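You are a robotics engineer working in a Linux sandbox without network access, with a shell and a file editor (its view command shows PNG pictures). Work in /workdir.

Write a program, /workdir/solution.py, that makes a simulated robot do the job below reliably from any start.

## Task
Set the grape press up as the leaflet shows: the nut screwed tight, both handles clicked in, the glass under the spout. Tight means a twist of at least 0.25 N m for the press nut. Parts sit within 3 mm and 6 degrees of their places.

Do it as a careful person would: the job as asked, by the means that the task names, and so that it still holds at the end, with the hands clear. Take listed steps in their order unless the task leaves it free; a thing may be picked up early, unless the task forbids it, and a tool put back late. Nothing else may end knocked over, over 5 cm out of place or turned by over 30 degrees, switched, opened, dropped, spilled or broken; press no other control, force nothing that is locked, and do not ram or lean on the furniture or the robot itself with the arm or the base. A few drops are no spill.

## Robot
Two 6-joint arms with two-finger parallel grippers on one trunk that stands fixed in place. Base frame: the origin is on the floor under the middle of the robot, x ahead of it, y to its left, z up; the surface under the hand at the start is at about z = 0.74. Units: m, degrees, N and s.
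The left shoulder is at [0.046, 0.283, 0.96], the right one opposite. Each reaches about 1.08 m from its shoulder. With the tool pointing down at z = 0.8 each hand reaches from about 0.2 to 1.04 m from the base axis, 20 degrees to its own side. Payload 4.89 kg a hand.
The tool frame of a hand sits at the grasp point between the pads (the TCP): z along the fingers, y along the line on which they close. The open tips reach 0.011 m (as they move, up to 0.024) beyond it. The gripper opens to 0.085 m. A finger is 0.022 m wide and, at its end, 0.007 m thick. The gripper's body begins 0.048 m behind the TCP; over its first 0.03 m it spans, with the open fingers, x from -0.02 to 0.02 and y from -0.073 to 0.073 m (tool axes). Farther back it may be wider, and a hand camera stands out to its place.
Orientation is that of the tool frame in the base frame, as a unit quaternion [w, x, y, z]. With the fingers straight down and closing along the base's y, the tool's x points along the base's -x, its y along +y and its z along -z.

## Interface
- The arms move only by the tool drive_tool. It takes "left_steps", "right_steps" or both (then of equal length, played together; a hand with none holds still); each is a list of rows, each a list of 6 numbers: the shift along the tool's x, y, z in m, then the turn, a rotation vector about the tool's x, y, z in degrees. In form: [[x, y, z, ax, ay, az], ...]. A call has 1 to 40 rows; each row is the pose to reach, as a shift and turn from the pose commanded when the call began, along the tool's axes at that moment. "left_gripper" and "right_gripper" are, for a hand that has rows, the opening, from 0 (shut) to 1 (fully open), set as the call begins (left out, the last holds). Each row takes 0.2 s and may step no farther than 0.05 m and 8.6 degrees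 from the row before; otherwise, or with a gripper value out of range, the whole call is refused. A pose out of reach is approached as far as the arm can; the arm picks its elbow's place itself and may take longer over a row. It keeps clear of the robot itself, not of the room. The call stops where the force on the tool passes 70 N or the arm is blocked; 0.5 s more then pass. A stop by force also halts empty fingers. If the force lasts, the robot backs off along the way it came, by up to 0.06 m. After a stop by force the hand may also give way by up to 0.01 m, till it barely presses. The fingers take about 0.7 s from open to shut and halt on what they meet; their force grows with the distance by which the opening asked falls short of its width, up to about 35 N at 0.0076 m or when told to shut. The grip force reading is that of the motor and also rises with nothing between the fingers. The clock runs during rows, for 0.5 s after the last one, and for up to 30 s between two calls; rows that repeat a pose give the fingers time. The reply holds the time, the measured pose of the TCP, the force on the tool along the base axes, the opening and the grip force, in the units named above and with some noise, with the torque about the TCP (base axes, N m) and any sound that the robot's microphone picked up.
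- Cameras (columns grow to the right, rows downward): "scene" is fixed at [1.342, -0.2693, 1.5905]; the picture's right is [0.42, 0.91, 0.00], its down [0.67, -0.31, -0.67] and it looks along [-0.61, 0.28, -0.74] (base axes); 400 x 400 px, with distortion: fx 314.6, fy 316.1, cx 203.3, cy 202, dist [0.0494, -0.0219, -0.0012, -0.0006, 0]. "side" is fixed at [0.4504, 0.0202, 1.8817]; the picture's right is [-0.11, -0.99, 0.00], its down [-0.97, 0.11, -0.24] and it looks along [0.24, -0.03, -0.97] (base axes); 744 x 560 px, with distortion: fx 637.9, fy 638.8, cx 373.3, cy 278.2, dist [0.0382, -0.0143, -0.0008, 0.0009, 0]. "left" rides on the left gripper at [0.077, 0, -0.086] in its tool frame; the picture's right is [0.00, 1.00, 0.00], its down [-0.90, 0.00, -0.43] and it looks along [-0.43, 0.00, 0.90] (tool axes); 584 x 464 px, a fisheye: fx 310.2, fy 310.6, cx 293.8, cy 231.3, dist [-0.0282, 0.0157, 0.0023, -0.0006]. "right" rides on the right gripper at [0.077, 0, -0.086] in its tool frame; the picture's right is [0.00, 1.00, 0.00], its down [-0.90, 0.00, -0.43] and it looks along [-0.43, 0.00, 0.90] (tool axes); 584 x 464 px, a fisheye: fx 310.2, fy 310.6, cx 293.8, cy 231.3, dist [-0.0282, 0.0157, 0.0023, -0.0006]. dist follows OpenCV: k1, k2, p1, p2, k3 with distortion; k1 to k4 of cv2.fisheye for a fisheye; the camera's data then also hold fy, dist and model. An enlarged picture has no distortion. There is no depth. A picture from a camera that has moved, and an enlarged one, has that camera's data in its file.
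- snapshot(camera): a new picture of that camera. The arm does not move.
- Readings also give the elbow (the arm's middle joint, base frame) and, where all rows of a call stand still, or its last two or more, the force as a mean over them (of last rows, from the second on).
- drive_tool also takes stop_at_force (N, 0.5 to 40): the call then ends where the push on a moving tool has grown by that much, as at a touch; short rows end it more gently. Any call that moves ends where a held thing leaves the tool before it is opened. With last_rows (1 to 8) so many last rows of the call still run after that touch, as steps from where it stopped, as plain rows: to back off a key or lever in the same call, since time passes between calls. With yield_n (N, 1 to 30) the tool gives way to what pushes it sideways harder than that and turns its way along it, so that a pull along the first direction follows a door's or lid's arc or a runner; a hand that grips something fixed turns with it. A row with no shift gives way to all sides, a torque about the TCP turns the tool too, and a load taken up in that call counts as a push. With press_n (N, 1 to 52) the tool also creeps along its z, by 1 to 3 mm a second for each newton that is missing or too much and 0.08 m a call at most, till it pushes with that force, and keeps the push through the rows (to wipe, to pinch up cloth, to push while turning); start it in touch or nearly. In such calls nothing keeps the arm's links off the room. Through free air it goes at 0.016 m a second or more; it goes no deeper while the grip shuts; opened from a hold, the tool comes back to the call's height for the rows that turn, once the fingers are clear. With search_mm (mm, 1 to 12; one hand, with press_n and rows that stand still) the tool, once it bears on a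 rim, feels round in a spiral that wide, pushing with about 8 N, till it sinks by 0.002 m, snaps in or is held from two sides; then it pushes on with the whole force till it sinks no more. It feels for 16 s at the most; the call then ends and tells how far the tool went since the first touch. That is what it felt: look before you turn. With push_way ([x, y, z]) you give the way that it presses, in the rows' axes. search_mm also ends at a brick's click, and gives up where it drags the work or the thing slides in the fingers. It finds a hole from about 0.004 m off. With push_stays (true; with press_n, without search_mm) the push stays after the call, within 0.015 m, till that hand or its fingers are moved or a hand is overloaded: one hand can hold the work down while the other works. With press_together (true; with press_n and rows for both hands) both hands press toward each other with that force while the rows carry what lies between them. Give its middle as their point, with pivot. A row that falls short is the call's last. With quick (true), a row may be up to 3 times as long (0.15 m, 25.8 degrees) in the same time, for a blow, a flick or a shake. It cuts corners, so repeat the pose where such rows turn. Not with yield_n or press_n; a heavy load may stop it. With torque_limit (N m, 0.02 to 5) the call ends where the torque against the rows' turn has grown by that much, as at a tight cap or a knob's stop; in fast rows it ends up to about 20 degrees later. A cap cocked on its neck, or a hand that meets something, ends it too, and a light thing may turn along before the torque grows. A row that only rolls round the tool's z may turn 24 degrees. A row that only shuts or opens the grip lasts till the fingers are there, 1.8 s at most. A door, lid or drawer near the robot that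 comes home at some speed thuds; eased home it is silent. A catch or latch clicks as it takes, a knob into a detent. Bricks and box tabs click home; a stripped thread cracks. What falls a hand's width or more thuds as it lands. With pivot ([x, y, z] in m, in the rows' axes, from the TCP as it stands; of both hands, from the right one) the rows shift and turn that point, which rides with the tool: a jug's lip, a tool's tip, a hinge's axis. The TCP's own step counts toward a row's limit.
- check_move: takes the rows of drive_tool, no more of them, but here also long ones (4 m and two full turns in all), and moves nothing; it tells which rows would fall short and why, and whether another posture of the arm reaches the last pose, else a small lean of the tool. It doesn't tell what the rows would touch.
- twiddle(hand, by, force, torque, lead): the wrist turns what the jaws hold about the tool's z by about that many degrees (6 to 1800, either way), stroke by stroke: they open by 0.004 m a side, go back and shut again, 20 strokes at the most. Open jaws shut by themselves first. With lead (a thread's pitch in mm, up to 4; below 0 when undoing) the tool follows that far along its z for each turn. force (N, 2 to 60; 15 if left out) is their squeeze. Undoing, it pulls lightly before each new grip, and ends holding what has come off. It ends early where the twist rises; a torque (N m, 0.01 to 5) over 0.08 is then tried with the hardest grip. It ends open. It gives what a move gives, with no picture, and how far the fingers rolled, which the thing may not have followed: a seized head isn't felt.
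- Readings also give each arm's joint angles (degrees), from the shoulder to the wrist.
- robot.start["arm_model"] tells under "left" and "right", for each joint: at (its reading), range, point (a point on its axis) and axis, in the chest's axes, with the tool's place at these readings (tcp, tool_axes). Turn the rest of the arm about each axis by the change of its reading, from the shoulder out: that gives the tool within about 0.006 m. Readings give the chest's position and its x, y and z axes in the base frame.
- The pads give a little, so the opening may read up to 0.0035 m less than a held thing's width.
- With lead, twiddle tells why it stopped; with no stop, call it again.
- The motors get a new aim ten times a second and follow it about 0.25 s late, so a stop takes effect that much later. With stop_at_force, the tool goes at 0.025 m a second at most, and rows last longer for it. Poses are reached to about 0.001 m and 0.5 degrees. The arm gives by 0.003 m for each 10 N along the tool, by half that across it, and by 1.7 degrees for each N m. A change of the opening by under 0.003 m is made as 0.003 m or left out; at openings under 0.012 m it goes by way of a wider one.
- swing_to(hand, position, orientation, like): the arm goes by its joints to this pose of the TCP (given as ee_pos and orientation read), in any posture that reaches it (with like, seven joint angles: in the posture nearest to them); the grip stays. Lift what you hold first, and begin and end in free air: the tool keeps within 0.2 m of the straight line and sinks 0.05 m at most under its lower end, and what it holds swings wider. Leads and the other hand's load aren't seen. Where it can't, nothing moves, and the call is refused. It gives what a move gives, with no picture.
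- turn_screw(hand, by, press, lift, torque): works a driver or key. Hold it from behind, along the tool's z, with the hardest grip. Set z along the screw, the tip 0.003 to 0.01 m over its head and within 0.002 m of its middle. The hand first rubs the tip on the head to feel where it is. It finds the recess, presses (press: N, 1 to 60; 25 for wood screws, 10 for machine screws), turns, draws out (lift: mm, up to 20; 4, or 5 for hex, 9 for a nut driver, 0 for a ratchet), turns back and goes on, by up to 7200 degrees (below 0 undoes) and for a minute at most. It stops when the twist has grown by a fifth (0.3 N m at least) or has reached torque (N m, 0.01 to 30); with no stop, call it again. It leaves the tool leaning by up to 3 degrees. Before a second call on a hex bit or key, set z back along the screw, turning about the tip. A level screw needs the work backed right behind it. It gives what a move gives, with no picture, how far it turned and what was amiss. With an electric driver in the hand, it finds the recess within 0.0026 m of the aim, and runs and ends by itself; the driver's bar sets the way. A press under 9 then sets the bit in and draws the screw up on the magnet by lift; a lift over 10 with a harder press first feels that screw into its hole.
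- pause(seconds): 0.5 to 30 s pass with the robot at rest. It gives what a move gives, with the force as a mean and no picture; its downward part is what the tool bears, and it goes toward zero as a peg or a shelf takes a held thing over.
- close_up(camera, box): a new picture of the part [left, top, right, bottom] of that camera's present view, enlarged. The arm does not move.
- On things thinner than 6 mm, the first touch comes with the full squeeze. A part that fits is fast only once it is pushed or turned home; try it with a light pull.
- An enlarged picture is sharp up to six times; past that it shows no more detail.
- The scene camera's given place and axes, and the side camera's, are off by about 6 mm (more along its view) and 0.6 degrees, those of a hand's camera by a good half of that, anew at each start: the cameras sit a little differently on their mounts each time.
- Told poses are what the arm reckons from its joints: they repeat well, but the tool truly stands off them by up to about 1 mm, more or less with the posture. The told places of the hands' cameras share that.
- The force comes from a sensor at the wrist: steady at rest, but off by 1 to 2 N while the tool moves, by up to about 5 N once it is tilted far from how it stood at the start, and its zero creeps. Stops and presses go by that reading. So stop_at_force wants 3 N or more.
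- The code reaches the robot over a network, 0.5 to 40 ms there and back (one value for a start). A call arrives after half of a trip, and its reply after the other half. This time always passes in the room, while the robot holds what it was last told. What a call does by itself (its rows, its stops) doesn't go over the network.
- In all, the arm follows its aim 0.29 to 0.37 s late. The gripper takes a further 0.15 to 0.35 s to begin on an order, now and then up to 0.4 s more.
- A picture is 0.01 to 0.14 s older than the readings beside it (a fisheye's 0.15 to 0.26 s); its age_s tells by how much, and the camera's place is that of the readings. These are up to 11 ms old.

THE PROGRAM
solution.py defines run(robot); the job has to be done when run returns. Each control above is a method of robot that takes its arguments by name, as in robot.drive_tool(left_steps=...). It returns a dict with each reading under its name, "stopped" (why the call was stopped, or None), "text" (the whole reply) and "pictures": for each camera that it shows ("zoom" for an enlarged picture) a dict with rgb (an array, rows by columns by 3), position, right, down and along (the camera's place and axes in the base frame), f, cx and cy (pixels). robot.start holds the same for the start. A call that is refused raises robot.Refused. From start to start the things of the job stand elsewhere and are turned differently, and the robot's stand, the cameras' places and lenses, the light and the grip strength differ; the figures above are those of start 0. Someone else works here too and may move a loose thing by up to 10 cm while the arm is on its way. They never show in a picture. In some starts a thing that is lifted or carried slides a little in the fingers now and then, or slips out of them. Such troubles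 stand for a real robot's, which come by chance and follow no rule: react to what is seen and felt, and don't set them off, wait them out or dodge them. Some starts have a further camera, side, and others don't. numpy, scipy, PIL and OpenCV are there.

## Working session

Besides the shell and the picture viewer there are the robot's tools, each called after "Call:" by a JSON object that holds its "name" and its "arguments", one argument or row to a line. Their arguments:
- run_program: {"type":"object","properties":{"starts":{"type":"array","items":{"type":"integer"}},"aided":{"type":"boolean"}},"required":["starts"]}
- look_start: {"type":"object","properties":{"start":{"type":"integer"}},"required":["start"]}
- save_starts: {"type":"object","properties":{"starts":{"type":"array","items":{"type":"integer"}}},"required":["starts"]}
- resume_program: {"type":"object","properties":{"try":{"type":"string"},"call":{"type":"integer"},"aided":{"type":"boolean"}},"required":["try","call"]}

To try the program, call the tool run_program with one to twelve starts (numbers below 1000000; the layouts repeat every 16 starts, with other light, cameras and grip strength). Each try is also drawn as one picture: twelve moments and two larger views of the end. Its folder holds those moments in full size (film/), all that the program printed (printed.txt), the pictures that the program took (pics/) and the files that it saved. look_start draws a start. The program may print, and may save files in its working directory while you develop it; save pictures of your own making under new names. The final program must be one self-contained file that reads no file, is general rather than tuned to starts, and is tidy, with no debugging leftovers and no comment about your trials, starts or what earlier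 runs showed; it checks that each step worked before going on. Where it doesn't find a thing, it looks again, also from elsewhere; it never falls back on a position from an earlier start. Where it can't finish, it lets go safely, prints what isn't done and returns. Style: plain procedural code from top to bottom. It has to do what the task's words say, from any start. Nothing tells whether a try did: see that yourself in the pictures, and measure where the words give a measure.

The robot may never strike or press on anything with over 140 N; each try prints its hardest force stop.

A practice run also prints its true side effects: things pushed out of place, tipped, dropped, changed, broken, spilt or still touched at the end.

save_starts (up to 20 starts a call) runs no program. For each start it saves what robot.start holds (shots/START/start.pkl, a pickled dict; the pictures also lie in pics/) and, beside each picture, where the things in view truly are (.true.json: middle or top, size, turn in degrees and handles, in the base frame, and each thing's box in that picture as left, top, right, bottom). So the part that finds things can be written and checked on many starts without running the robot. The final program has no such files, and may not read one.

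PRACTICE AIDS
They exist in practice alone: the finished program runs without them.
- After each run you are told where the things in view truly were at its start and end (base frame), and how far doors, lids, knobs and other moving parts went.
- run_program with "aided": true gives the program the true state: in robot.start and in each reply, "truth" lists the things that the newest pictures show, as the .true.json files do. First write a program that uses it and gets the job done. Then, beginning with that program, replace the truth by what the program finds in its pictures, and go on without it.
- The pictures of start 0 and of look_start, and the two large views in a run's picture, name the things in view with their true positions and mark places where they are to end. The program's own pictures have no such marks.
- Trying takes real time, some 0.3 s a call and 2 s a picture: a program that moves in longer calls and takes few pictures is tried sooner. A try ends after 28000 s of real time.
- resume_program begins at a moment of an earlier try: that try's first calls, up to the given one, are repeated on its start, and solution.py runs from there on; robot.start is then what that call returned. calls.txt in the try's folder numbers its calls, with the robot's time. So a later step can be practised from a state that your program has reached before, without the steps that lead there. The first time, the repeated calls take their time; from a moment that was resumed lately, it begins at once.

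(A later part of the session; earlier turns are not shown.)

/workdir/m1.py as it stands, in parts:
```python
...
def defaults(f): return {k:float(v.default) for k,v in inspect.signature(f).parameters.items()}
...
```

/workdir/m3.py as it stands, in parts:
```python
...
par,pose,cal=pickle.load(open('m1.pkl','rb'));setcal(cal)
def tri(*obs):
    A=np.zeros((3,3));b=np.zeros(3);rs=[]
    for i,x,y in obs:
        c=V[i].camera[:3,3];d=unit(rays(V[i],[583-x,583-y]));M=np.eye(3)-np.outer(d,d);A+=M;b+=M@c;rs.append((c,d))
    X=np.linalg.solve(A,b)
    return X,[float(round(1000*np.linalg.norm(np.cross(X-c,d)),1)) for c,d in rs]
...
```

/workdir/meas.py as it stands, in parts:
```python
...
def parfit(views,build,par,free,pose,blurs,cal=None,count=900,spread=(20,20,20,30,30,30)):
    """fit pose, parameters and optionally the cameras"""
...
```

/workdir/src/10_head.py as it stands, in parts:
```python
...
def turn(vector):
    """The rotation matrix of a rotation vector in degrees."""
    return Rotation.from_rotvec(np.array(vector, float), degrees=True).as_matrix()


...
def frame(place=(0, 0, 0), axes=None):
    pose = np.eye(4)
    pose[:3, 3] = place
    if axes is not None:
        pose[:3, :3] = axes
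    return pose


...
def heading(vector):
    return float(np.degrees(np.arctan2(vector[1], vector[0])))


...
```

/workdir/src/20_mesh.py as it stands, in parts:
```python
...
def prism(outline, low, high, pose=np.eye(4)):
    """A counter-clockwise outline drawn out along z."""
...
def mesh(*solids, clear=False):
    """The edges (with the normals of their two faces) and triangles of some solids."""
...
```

View /workdir/v/a.png

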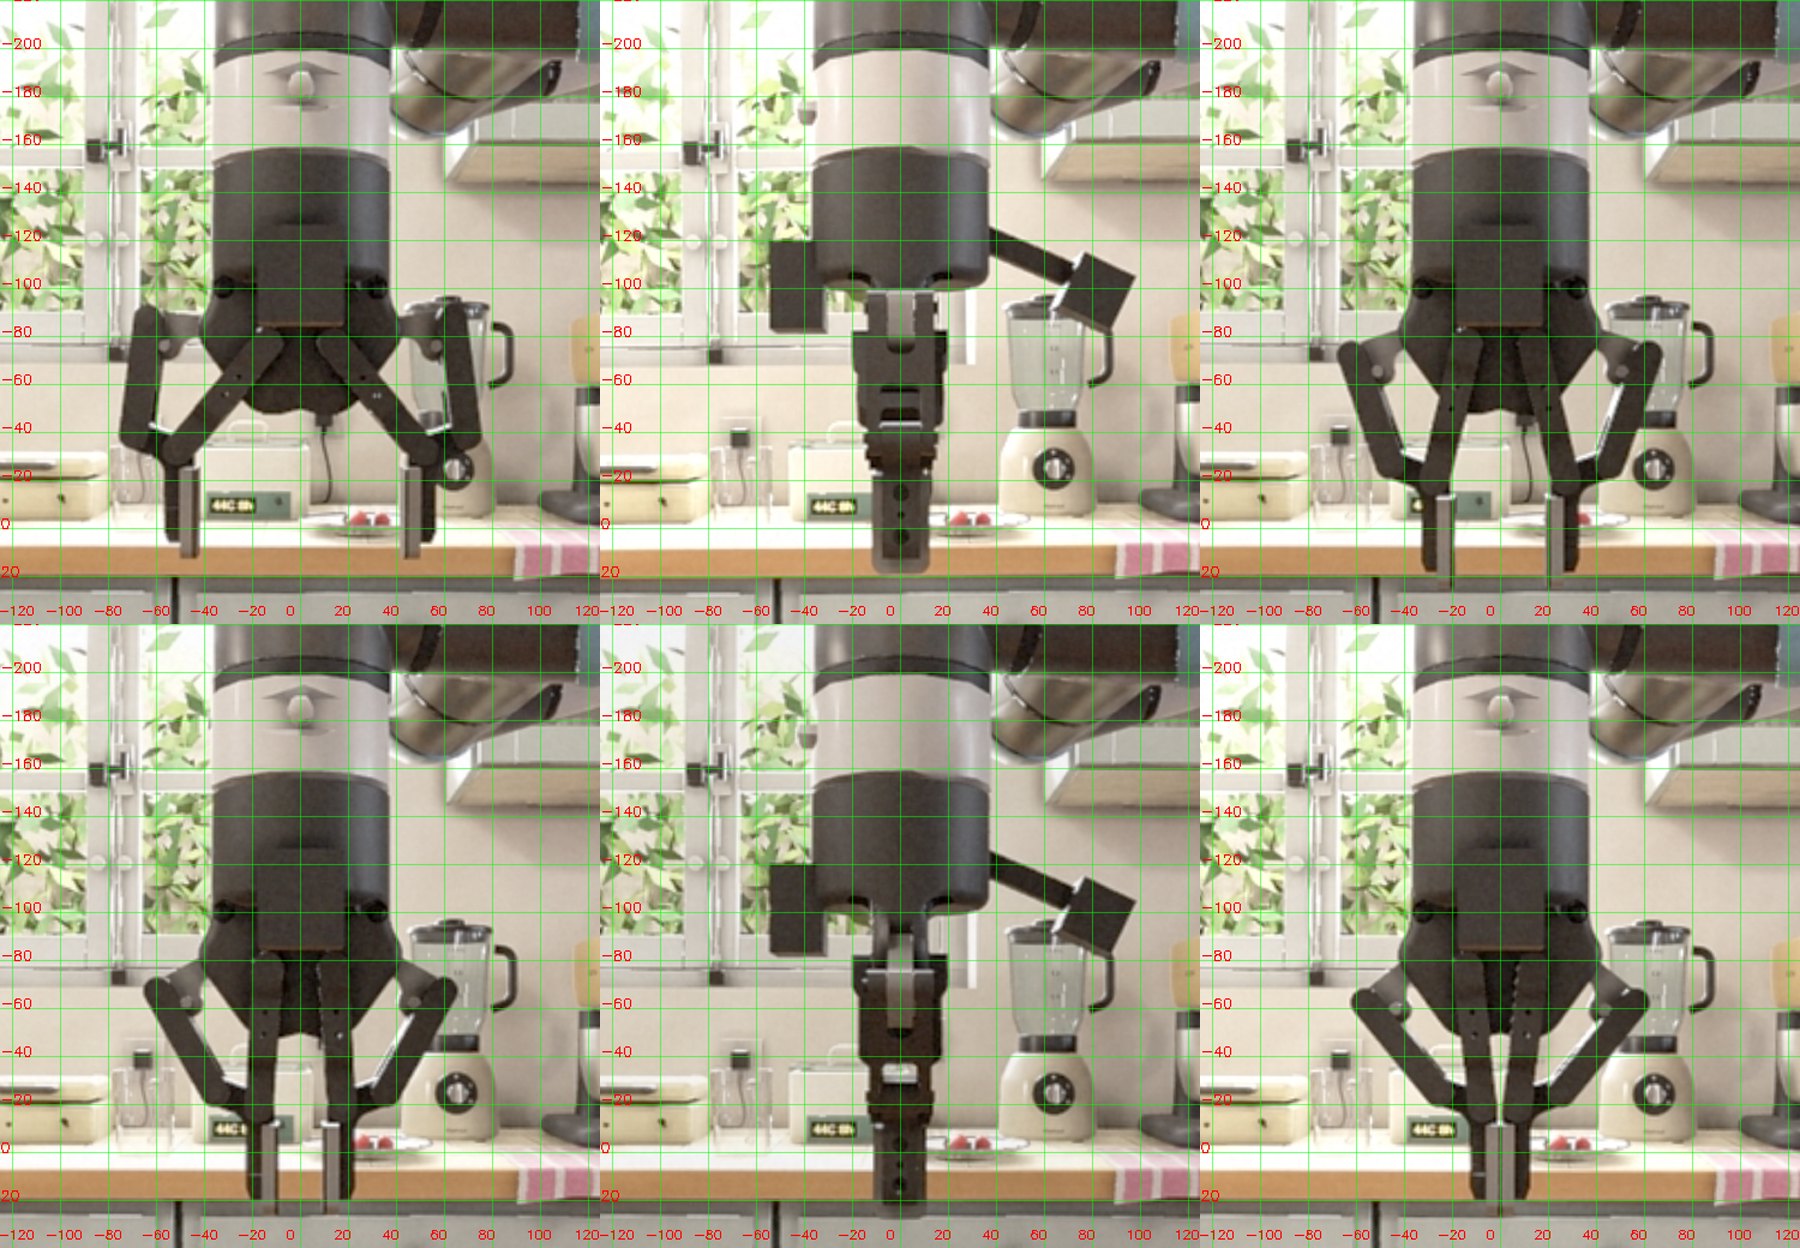

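View /workdir/v/b.png

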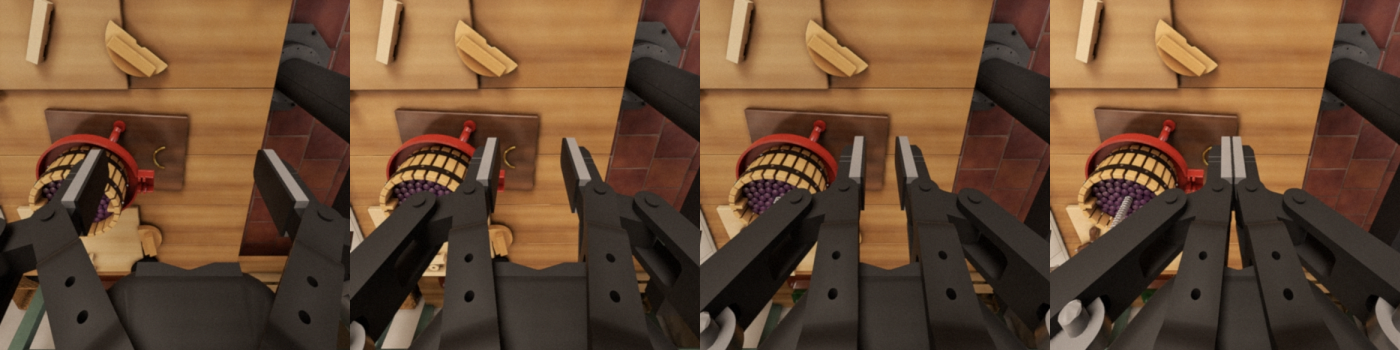

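```bash
cd /workdir
cat > m5.py <<'EOF'
from m3 import *
# leaflet corners clicked in the 0.8-scaled montage
def o(i,x,y): return (i,(x-467*(i-59))/0.8,(y-934)/0.8)
for n,obs in (('top left',[o(59,111,1006),o(61,1132,992)]),('bottom left',[o(59,120,1208),o(60,604,1272),o(61,1091,1159)]),('bottom right',[o(59,392,1221),o(60,809,1154),o(61,1305,1303)])):
    print(n,*tri(*obs))
def leaf(w=210,z0=5,x1=150,z1=264,t=5):
    return mesh(prism([(0,z0),(t,z0-2),(x1+t,z1-2),(x1,z1)],-w,w,frame(axes=[[1,0,0],[0,0,-1],[0,1,0]])))
X=[tri(*obs)[0] for obs in ([o(59,111,1006),o(61,1132,992)],[o(59,120,1208),o(60,604,1272),o(61,1091,1159)],[o(59,392,1221),o(60,809,1154),o(61,1305,1303)])]
q=frame([*((X[1]+X[2])/2)[:2],0.7385],turn((0,0,heading(X[1]-X[2])-90)))
d=defaults(leaf);d['x1']=(X[0]-X[1])[0]*1000;d['w']=np.linalg.norm(X[1]-X[2])*500
d,q=parfit(V[59:62],leaf,d,['w','z0','x1','z1'],q,[4,3,2,1.5],spread=(20,20,.01,.01,.01,3))
EOF
python3 m5.py
```

```text
top left [1.14723493 0.40849535 1.00216187] [0.1, 0.1]
bottom left [1.00121309 0.41817521 0.74666076] [3.7, 3.2, 6.2]
bottom right [0.9650379  0.00243638 0.74938037] [2.3, 3.2, 1.0]
{'w': 209.86, 'z0': 5.04, 'x1': 149.89, 'z1': 265.4, 't': 5.0}
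[979.9 209.9 738.5] yaw -4.28 tilt 0.00 support 0.88
```

```bash
cd /workdir && ls && cat src/*.py
```

```text
ba.py
cal0.pkl
dev.py
lst.py
m1.pkl
m1.py
m2.py
m3.py
m4.pkl
m4.py
m5.py
meas.py
mont.py
pics
runs
shots
solution.py
src
start0
tri.py
v
x_base.py
"""Set up the grape press as its leaflet shows.

Every part is known as a small mesh. Its pose is found by matching the mesh's edges with enlarged
pictures of the hand cameras, which are first calibrated on the press itself. Lengths are in metres,
except in the part drawings, which are in millimetres. A pose is a 4 x 4 matrix.
"""
from types import SimpleNamespace as Record

import cv2
import numpy as np
from scipy.spatial import cKDTree
from scipy.spatial.transform import Rotation

MM = 0.001
UP = np.array([0.0, 0.0, 1.0])


# ---------------------------------------------------------------- poses

def turn(vector):
    """The rotation matrix of a rotation vector in degrees."""
    return Rotation.from_rotvec(np.array(vector, float), degrees=True).as_matrix()


def turn_vector(matrix):
    return Rotation.from_matrix(matrix).as_rotvec(degrees=True)


def frame(place=(0, 0, 0), axes=None):
    pose = np.eye(4)
    pose[:3, 3] = place
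    if axes is not None:
        pose[:3, :3] = axes
    return pose


def shift(x=0.0, y=0.0, z=0.0):
    return frame((x, y, z))


def spin(x=0.0, y=0.0, z=0.0):
    return frame(axes=turn((x, y, z)))


def inverse(pose):
    return frame(-pose[:3, :3].T @ pose[:3, 3], pose[:3, :3].T)


def apply(pose, points):
    return np.asarray(points) @ pose[:3, :3].T + pose[:3, 3]


def unit(vector):
    return vector / np.maximum(np.linalg.norm(vector, axis=-1, keepdims=True), 1e-12)


def angle_between(a, b):
    return float(np.degrees(np.arccos(np.clip(unit(a) @ unit(b), -1, 1))))


def heading(vector):
    return float(np.degrees(np.arctan2(vector[1], vector[0])))


def swing(a, b):
    """The smallest rotation that takes direction a to direction b."""
    return turn(unit(np.cross(a, b)) * angle_between(a, b))


def nudged(pose, step):
    """The pose shifted by step[:3] and turned about its own origin by step[3:] (radians)."""
    return frame(pose[:3, 3] + step[:3], turn(np.degrees(step[3:])) @ pose[:3, :3])


def difference(pose, start):
    """The step that nudges start into pose."""
    return np.r_[pose[:3, 3] - start[:3, 3], np.radians(turn_vector(pose[:3, :3] @ start[:3, :3].T))]


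# ---------------------------------------------------------------- meshes

def prism(outline, low, high, pose=np.eye(4)):
    """A counter-clockwise outline drawn out along z."""
    n = len(outline)
    corners = [(x, y, z) for z in (low, high) for x, y in outline]
    faces = [list(range(n))[::-1], list(range(n, 2 * n))]
    faces += [[i, (i + 1) % n, (i + 1) % n + n, i + n] for i in range(n)]
    return apply(pose, np.array(corners) * MM), faces


def cuboid(x0, x1, y0, y1, z0, z1, pose=np.eye(4)):
    (x0, x1), (y0, y1) = sorted((x0, x1)), sorted((y0, y1))
    return prism([(x0, y0), (x1, y0), (x1, y1), (x0, y1)], z0, z1, pose)


def lathe(profile, x=0.0, y=0.0, sides=24):
    """A counter-clockwise loop of (radius, height) turned about an upright axis."""
    angles = np.arange(sides) * 2 * np.pi / sides
    corners = [(x + r * np.cos(a), y + r * np.sin(a), z) for r, z in profile for a in angles]
    faces = []
    for i in range(len(profile)):
        j = (i + 1) % len(profile)
        if profile[i][0] or profile[j][0]:
            faces += [[i * sides + k, i * sides + (k + 1) % sides, j * sides + (k + 1) % sides, j * sides + k]
                      for k in range(sides)]
    return np.array(corners) * MM, faces


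def tube(inner, outer, low, high, x=0.0, y=0.0, sides=24):
    return lathe([(inner, low), (outer, low), (outer, high), (inner, high)], x, y, sides)


def mesh(*solids, clear=False):
    """The edges (with the normals of their two faces) and triangles of some solids."""
    ends, normals, triangles = [], [], []
    for corners, faces in solids:
        beside = {}
        for face in faces:
            loop = corners[face]
            after = np.roll(loop, -1, 0)
            normal = unit(np.cross(loop, after).sum(0))
            for a, b in zip(face, face[1:] + face[:1]):
                beside.setdefault((min(a, b), max(a, b)), []).append(normal)
            if len(face) == 4:
                triangles += [loop[[0, 1, 2]], loop[[0, 2, 3]]]
            else:
                triangles += [np.array([loop.mean(0), a, b]) for a, b in zip(loop, after)]
        for pair, both in beside.items():
            if len(both) == 2:
                ends.append(corners[list(pair)])
                normals.append(both)
    ends, normals, triangles = np.array(ends), np.array(normals), np.array(triangles)
    area = np.linalg.norm(np.cross(triangles[:, 1] - triangles[:, 0], triangles[:, 2] - triangles[:, 0]), axis=1)
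    return Record(ends=ends, normals=normals, crease=(normals[:, 0] * normals[:, 1]).sum(1) < 0.6,
                  triangles=triangles[area > 1e-9], clear=clear)


# ---------------------------------------------------------------- matching meshes with pictures

def make_view(picture, tool):
    """An enlarged picture with its camera, the tool's pose and its sharp colour gradients."""
    rgb = picture["rgb"].astype(np.float32)
    sharp = cv2.GaussianBlur(rgb, (0, 0), 0.9) - cv2.GaussianBlur(rgb, (0, 0), 3.5)
    dx = cv2.Sobel(sharp, cv2.CV_32F, 1, 0, scale=1 / 8)
    dy = cv2.Sobel(sharp, cv2.CV_32F, 0, 1, scale=1 / 8)
    grain = float(np.percentile(np.sqrt((dx ** 2 + dy ** 2).sum(2))[::3, ::3], 35))
    axes = Rotation.from_matrix(np.array([picture["right"], picture["down"], picture["along"]]).T).as_matrix()
    return Record(rgb=rgb, dx=dx, dy=dy, floor=0.35 + 1.6 * grain, camera=frame(picture["position"], axes),
                  f=picture["f"], centre=np.array([picture["cx"], picture["cy"]]), tool=tool,
                  screens=np.zeros((0, 3, 3)))


def project(view, points):
    local = apply(inverse(view.camera), points)
    return local[..., :2] / np.maximum(local[..., 2:], 1e-3) * view.f + view.centre


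def rays(view, pixels):
    flat = (np.asarray(pixels, float) - view.centre) / view.f
    return np.concatenate([flat, np.ones(flat.shape[:-1] + (1,))], -1) @ view.camera[:3, :3].T


def on_level(view, pixels, height):
    """Where the rays through these pixels meet a level plane."""
    way, eye = rays(view, pixels), view.camera[:3, 3]
    return eye + way * (height - eye[2]) / np.minimum(way[..., 2:], -1e-3)


def in_picture(view, pixels, margin=3):
    size = np.array(view.rgb.shape[1::-1])
    return ((pixels > margin) & (pixels < size - 1 - margin)).all(-1)


def hidden(eye, points, triangles, slack=0.7 * MM):
    """Which points lie behind one of the triangles, seen from the eye."""
    triangles = triangles - eye
    a, b, c = triangles[:, 0], triangles[:, 1], triangles[:, 2]
    volume = (a * np.cross(b, c)).sum(1)
    front = volume < -1e-12
    if not front.any() or not len(points):
        return np.zeros(len(points), bool)
    way = (points - eye).astype(np.float32)
    u, v, w = (way @ (np.cross(p[front], q[front]) / volume[front, None]).T.astype(np.float32)
               for p, q in ((b, c), (c, a), (a, b)))
    limit = 1 + slack / np.linalg.norm(way, axis=1, keepdims=True)
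    return ((np.minimum(np.minimum(u, v), w) >= 0) & (u + v + w > limit)).any(1)


def edge_points(view, model, pose, count):
    """Evenly spread points on the model's visible edges, and their directions, in the model's frame."""
    eye = apply(inverse(pose), view.camera[:3, 3])
    sight = unit(eye - model.ends.mean(1))
    facing = (model.normals * sight[:, None]).sum(2) > 0
    shown = (facing[:, 0] != facing[:, 1]) | (model.crease & (facing[:, 0] | model.clear))
    ends = model.ends[shown]
    pixels = project(view, apply(pose, ends))
    lengths = np.minimum(np.linalg.norm(pixels[:, 1] - pixels[:, 0], axis=1), 1000) + 1e-6
    total = np.cumsum(lengths)
    count = int(min(count, total[-1] / 2.5)) + 1
    marks = (np.arange(count) + 0.5) * total[-1] / count
    which = np.searchsorted(total, marks)
    along = ends[which, 1] - ends[which, 0]
    points = ends[which, 1] - along * ((total[which] - marks) / lengths[which])[:, None]
    keep = in_picture(view, project(view, apply(pose, points)))
    if not model.clear:
        keep[keep] = ~hidden(eye, points[keep], model.triangles)
    keep[keep] = ~hidden(view.camera[:3, 3], apply(pose, points[keep]), view.screens)
    return points[keep], unit(along[keep])


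def edge_search(view, pose, points, directions, reach):
    """The picture's edges across each point: their offsets in pixels and strengths from 0 to 1."""
    pixels = project(view, apply(pose, points))
    tangent = unit(project(view, apply(pose, points + directions * 1e-4)) - pixels)
    normal = tangent[:, ::-1] * (1, -1)
    steps = np.arange(-reach - 1, reach + 2)
    line = pixels[:, None] + steps[None, :, None] * normal[:, None]
    dx = dy = 0
    for slide in (-2.2, 0, 2.2):
        at = (line + slide * tangent[:, None]).astype(np.float32)
        dx = dx + cv2.remap(view.dx, at, None, cv2.INTER_LINEAR) / 3
        dy = dy + cv2.remap(view.dy, at, None, cv2.INTER_LINEAR) / 3
    nx, ny = normal.T.astype(np.float32)[:, :, None, None]
    across = np.sqrt(((dx * nx + dy * ny) ** 2).sum(2))
    askew = np.sqrt(((dx * ny - dy * nx) ** 2).sum(2))
    before, middle, after = across[:, :-2], across[:, 1:-1], across[:, 2:]
    around = cv2.dilate(across, np.ones((1, 9), np.uint8))[:, 1:-1]
    peak = (middle >= before) & (middle > after) & (middle > 0.25 * around)
    offsets = steps[1:-1] + np.clip(0.5 * (before - after) / np.minimum(before + after - 2 * middle, -1e-6), -0.5, 0.5)
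    clean = np.maximum(middle - 1.5 * askew[:, 1:-1], 0)
    strength = peak * clean ** 2 / (clean ** 2 + view.floor ** 2) * np.sqrt(middle / (around + 1e-6))
    return pixels, normal, offsets, strength


def edge_pull(view, pose, points, found, blur):
    """How far, how surely and by what motion each point is drawn to the edges found near it."""
    pixels, normal, offsets, strength = found
    world = apply(pose, points)
    gap = offsets - ((project(view, world) - pixels) * normal).sum(1)[:, None]
    share = strength * np.exp(-0.5 * (gap / blur) ** 2)
    total = share.sum(1)
    local = apply(inverse(view.camera), world)
    slope = np.c_[normal, -(normal * local[:, :2]).sum(1) / local[:, 2]] * view.f / local[:, 2:]
    push = slope @ view.camera[:3, :3].T
    by_pose = np.c_[push, np.cross(world - pose[:3, 3], push)]
    by_camera = -np.c_[slope, np.cross(local, slope)]
    return (share * gap).sum(1) / (total + 1e-9), total / (total + 0.25), by_pose, by_camera


def blur_stages(views, pose, reach):
    """Ever smaller blurs (in pixels), beginning with one that bridges an error of reach."""
    scale = np.mean([view.f / np.linalg.norm(view.camera[:3, 3] - pose[:3, 3]) for view in views])
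    first = max(reach * scale * 0.6, 1.5)
    return np.geomspace(first, 1.0, int(np.ceil(np.log(first) / np.log(1.9))) + 1)


def fit_pose(views, model, start, reach, spread=(20, 20, 20, 30, 30, 30), count=260):
    """The pose near start at which the model's edges lie on those of the views.

    spread tells how far start may be off along and about the frame's axes, in mm and degrees.
    """
    stiffness = 1 / np.r_[np.array(spread[:3]) * MM, np.radians(spread[3:])] ** 2
    pose = start
    for blur in blur_stages(views, start, reach):
        seen = []
        for view in views:
            points, directions = edge_points(view, model, pose, count)
            if len(points) > 5:
                seen.append((view, points, edge_search(view, pose, points, directions, int(2.5 * blur) + 3)))
        for _ in range(6):
            matrix, side = np.diag(stiffness), -stiffness * difference(pose, start)
            for view, points, found in seen:
                gap, weight, by_pose, _ = edge_pull(view, pose, points, found, blur)
                weighted = by_pose.T * weight * 40 / (count * blur ** 2)
                matrix, side = matrix + weighted @ by_pose, side + weighted @ gap
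            pose = nudged(pose, 1.3 * np.linalg.solve(matrix, side))
    return pose


def support(views, model, pose, count=300, slack=1.3):
    """The share of the model's visible edges that the views bear out."""
    marks = []
    for view in views:
        points, directions = edge_points(view, model, pose, count)
        if len(points) > 5:
            _, _, offsets, strength = edge_search(view, pose, points, directions, 5)
            marks.append((strength * np.exp(-0.5 * (offsets / slack) ** 2)).max(1))
    marks = np.concatenate(marks + [np.zeros(0)])
    return float(marks.sum() / max(len(marks), 40))
```

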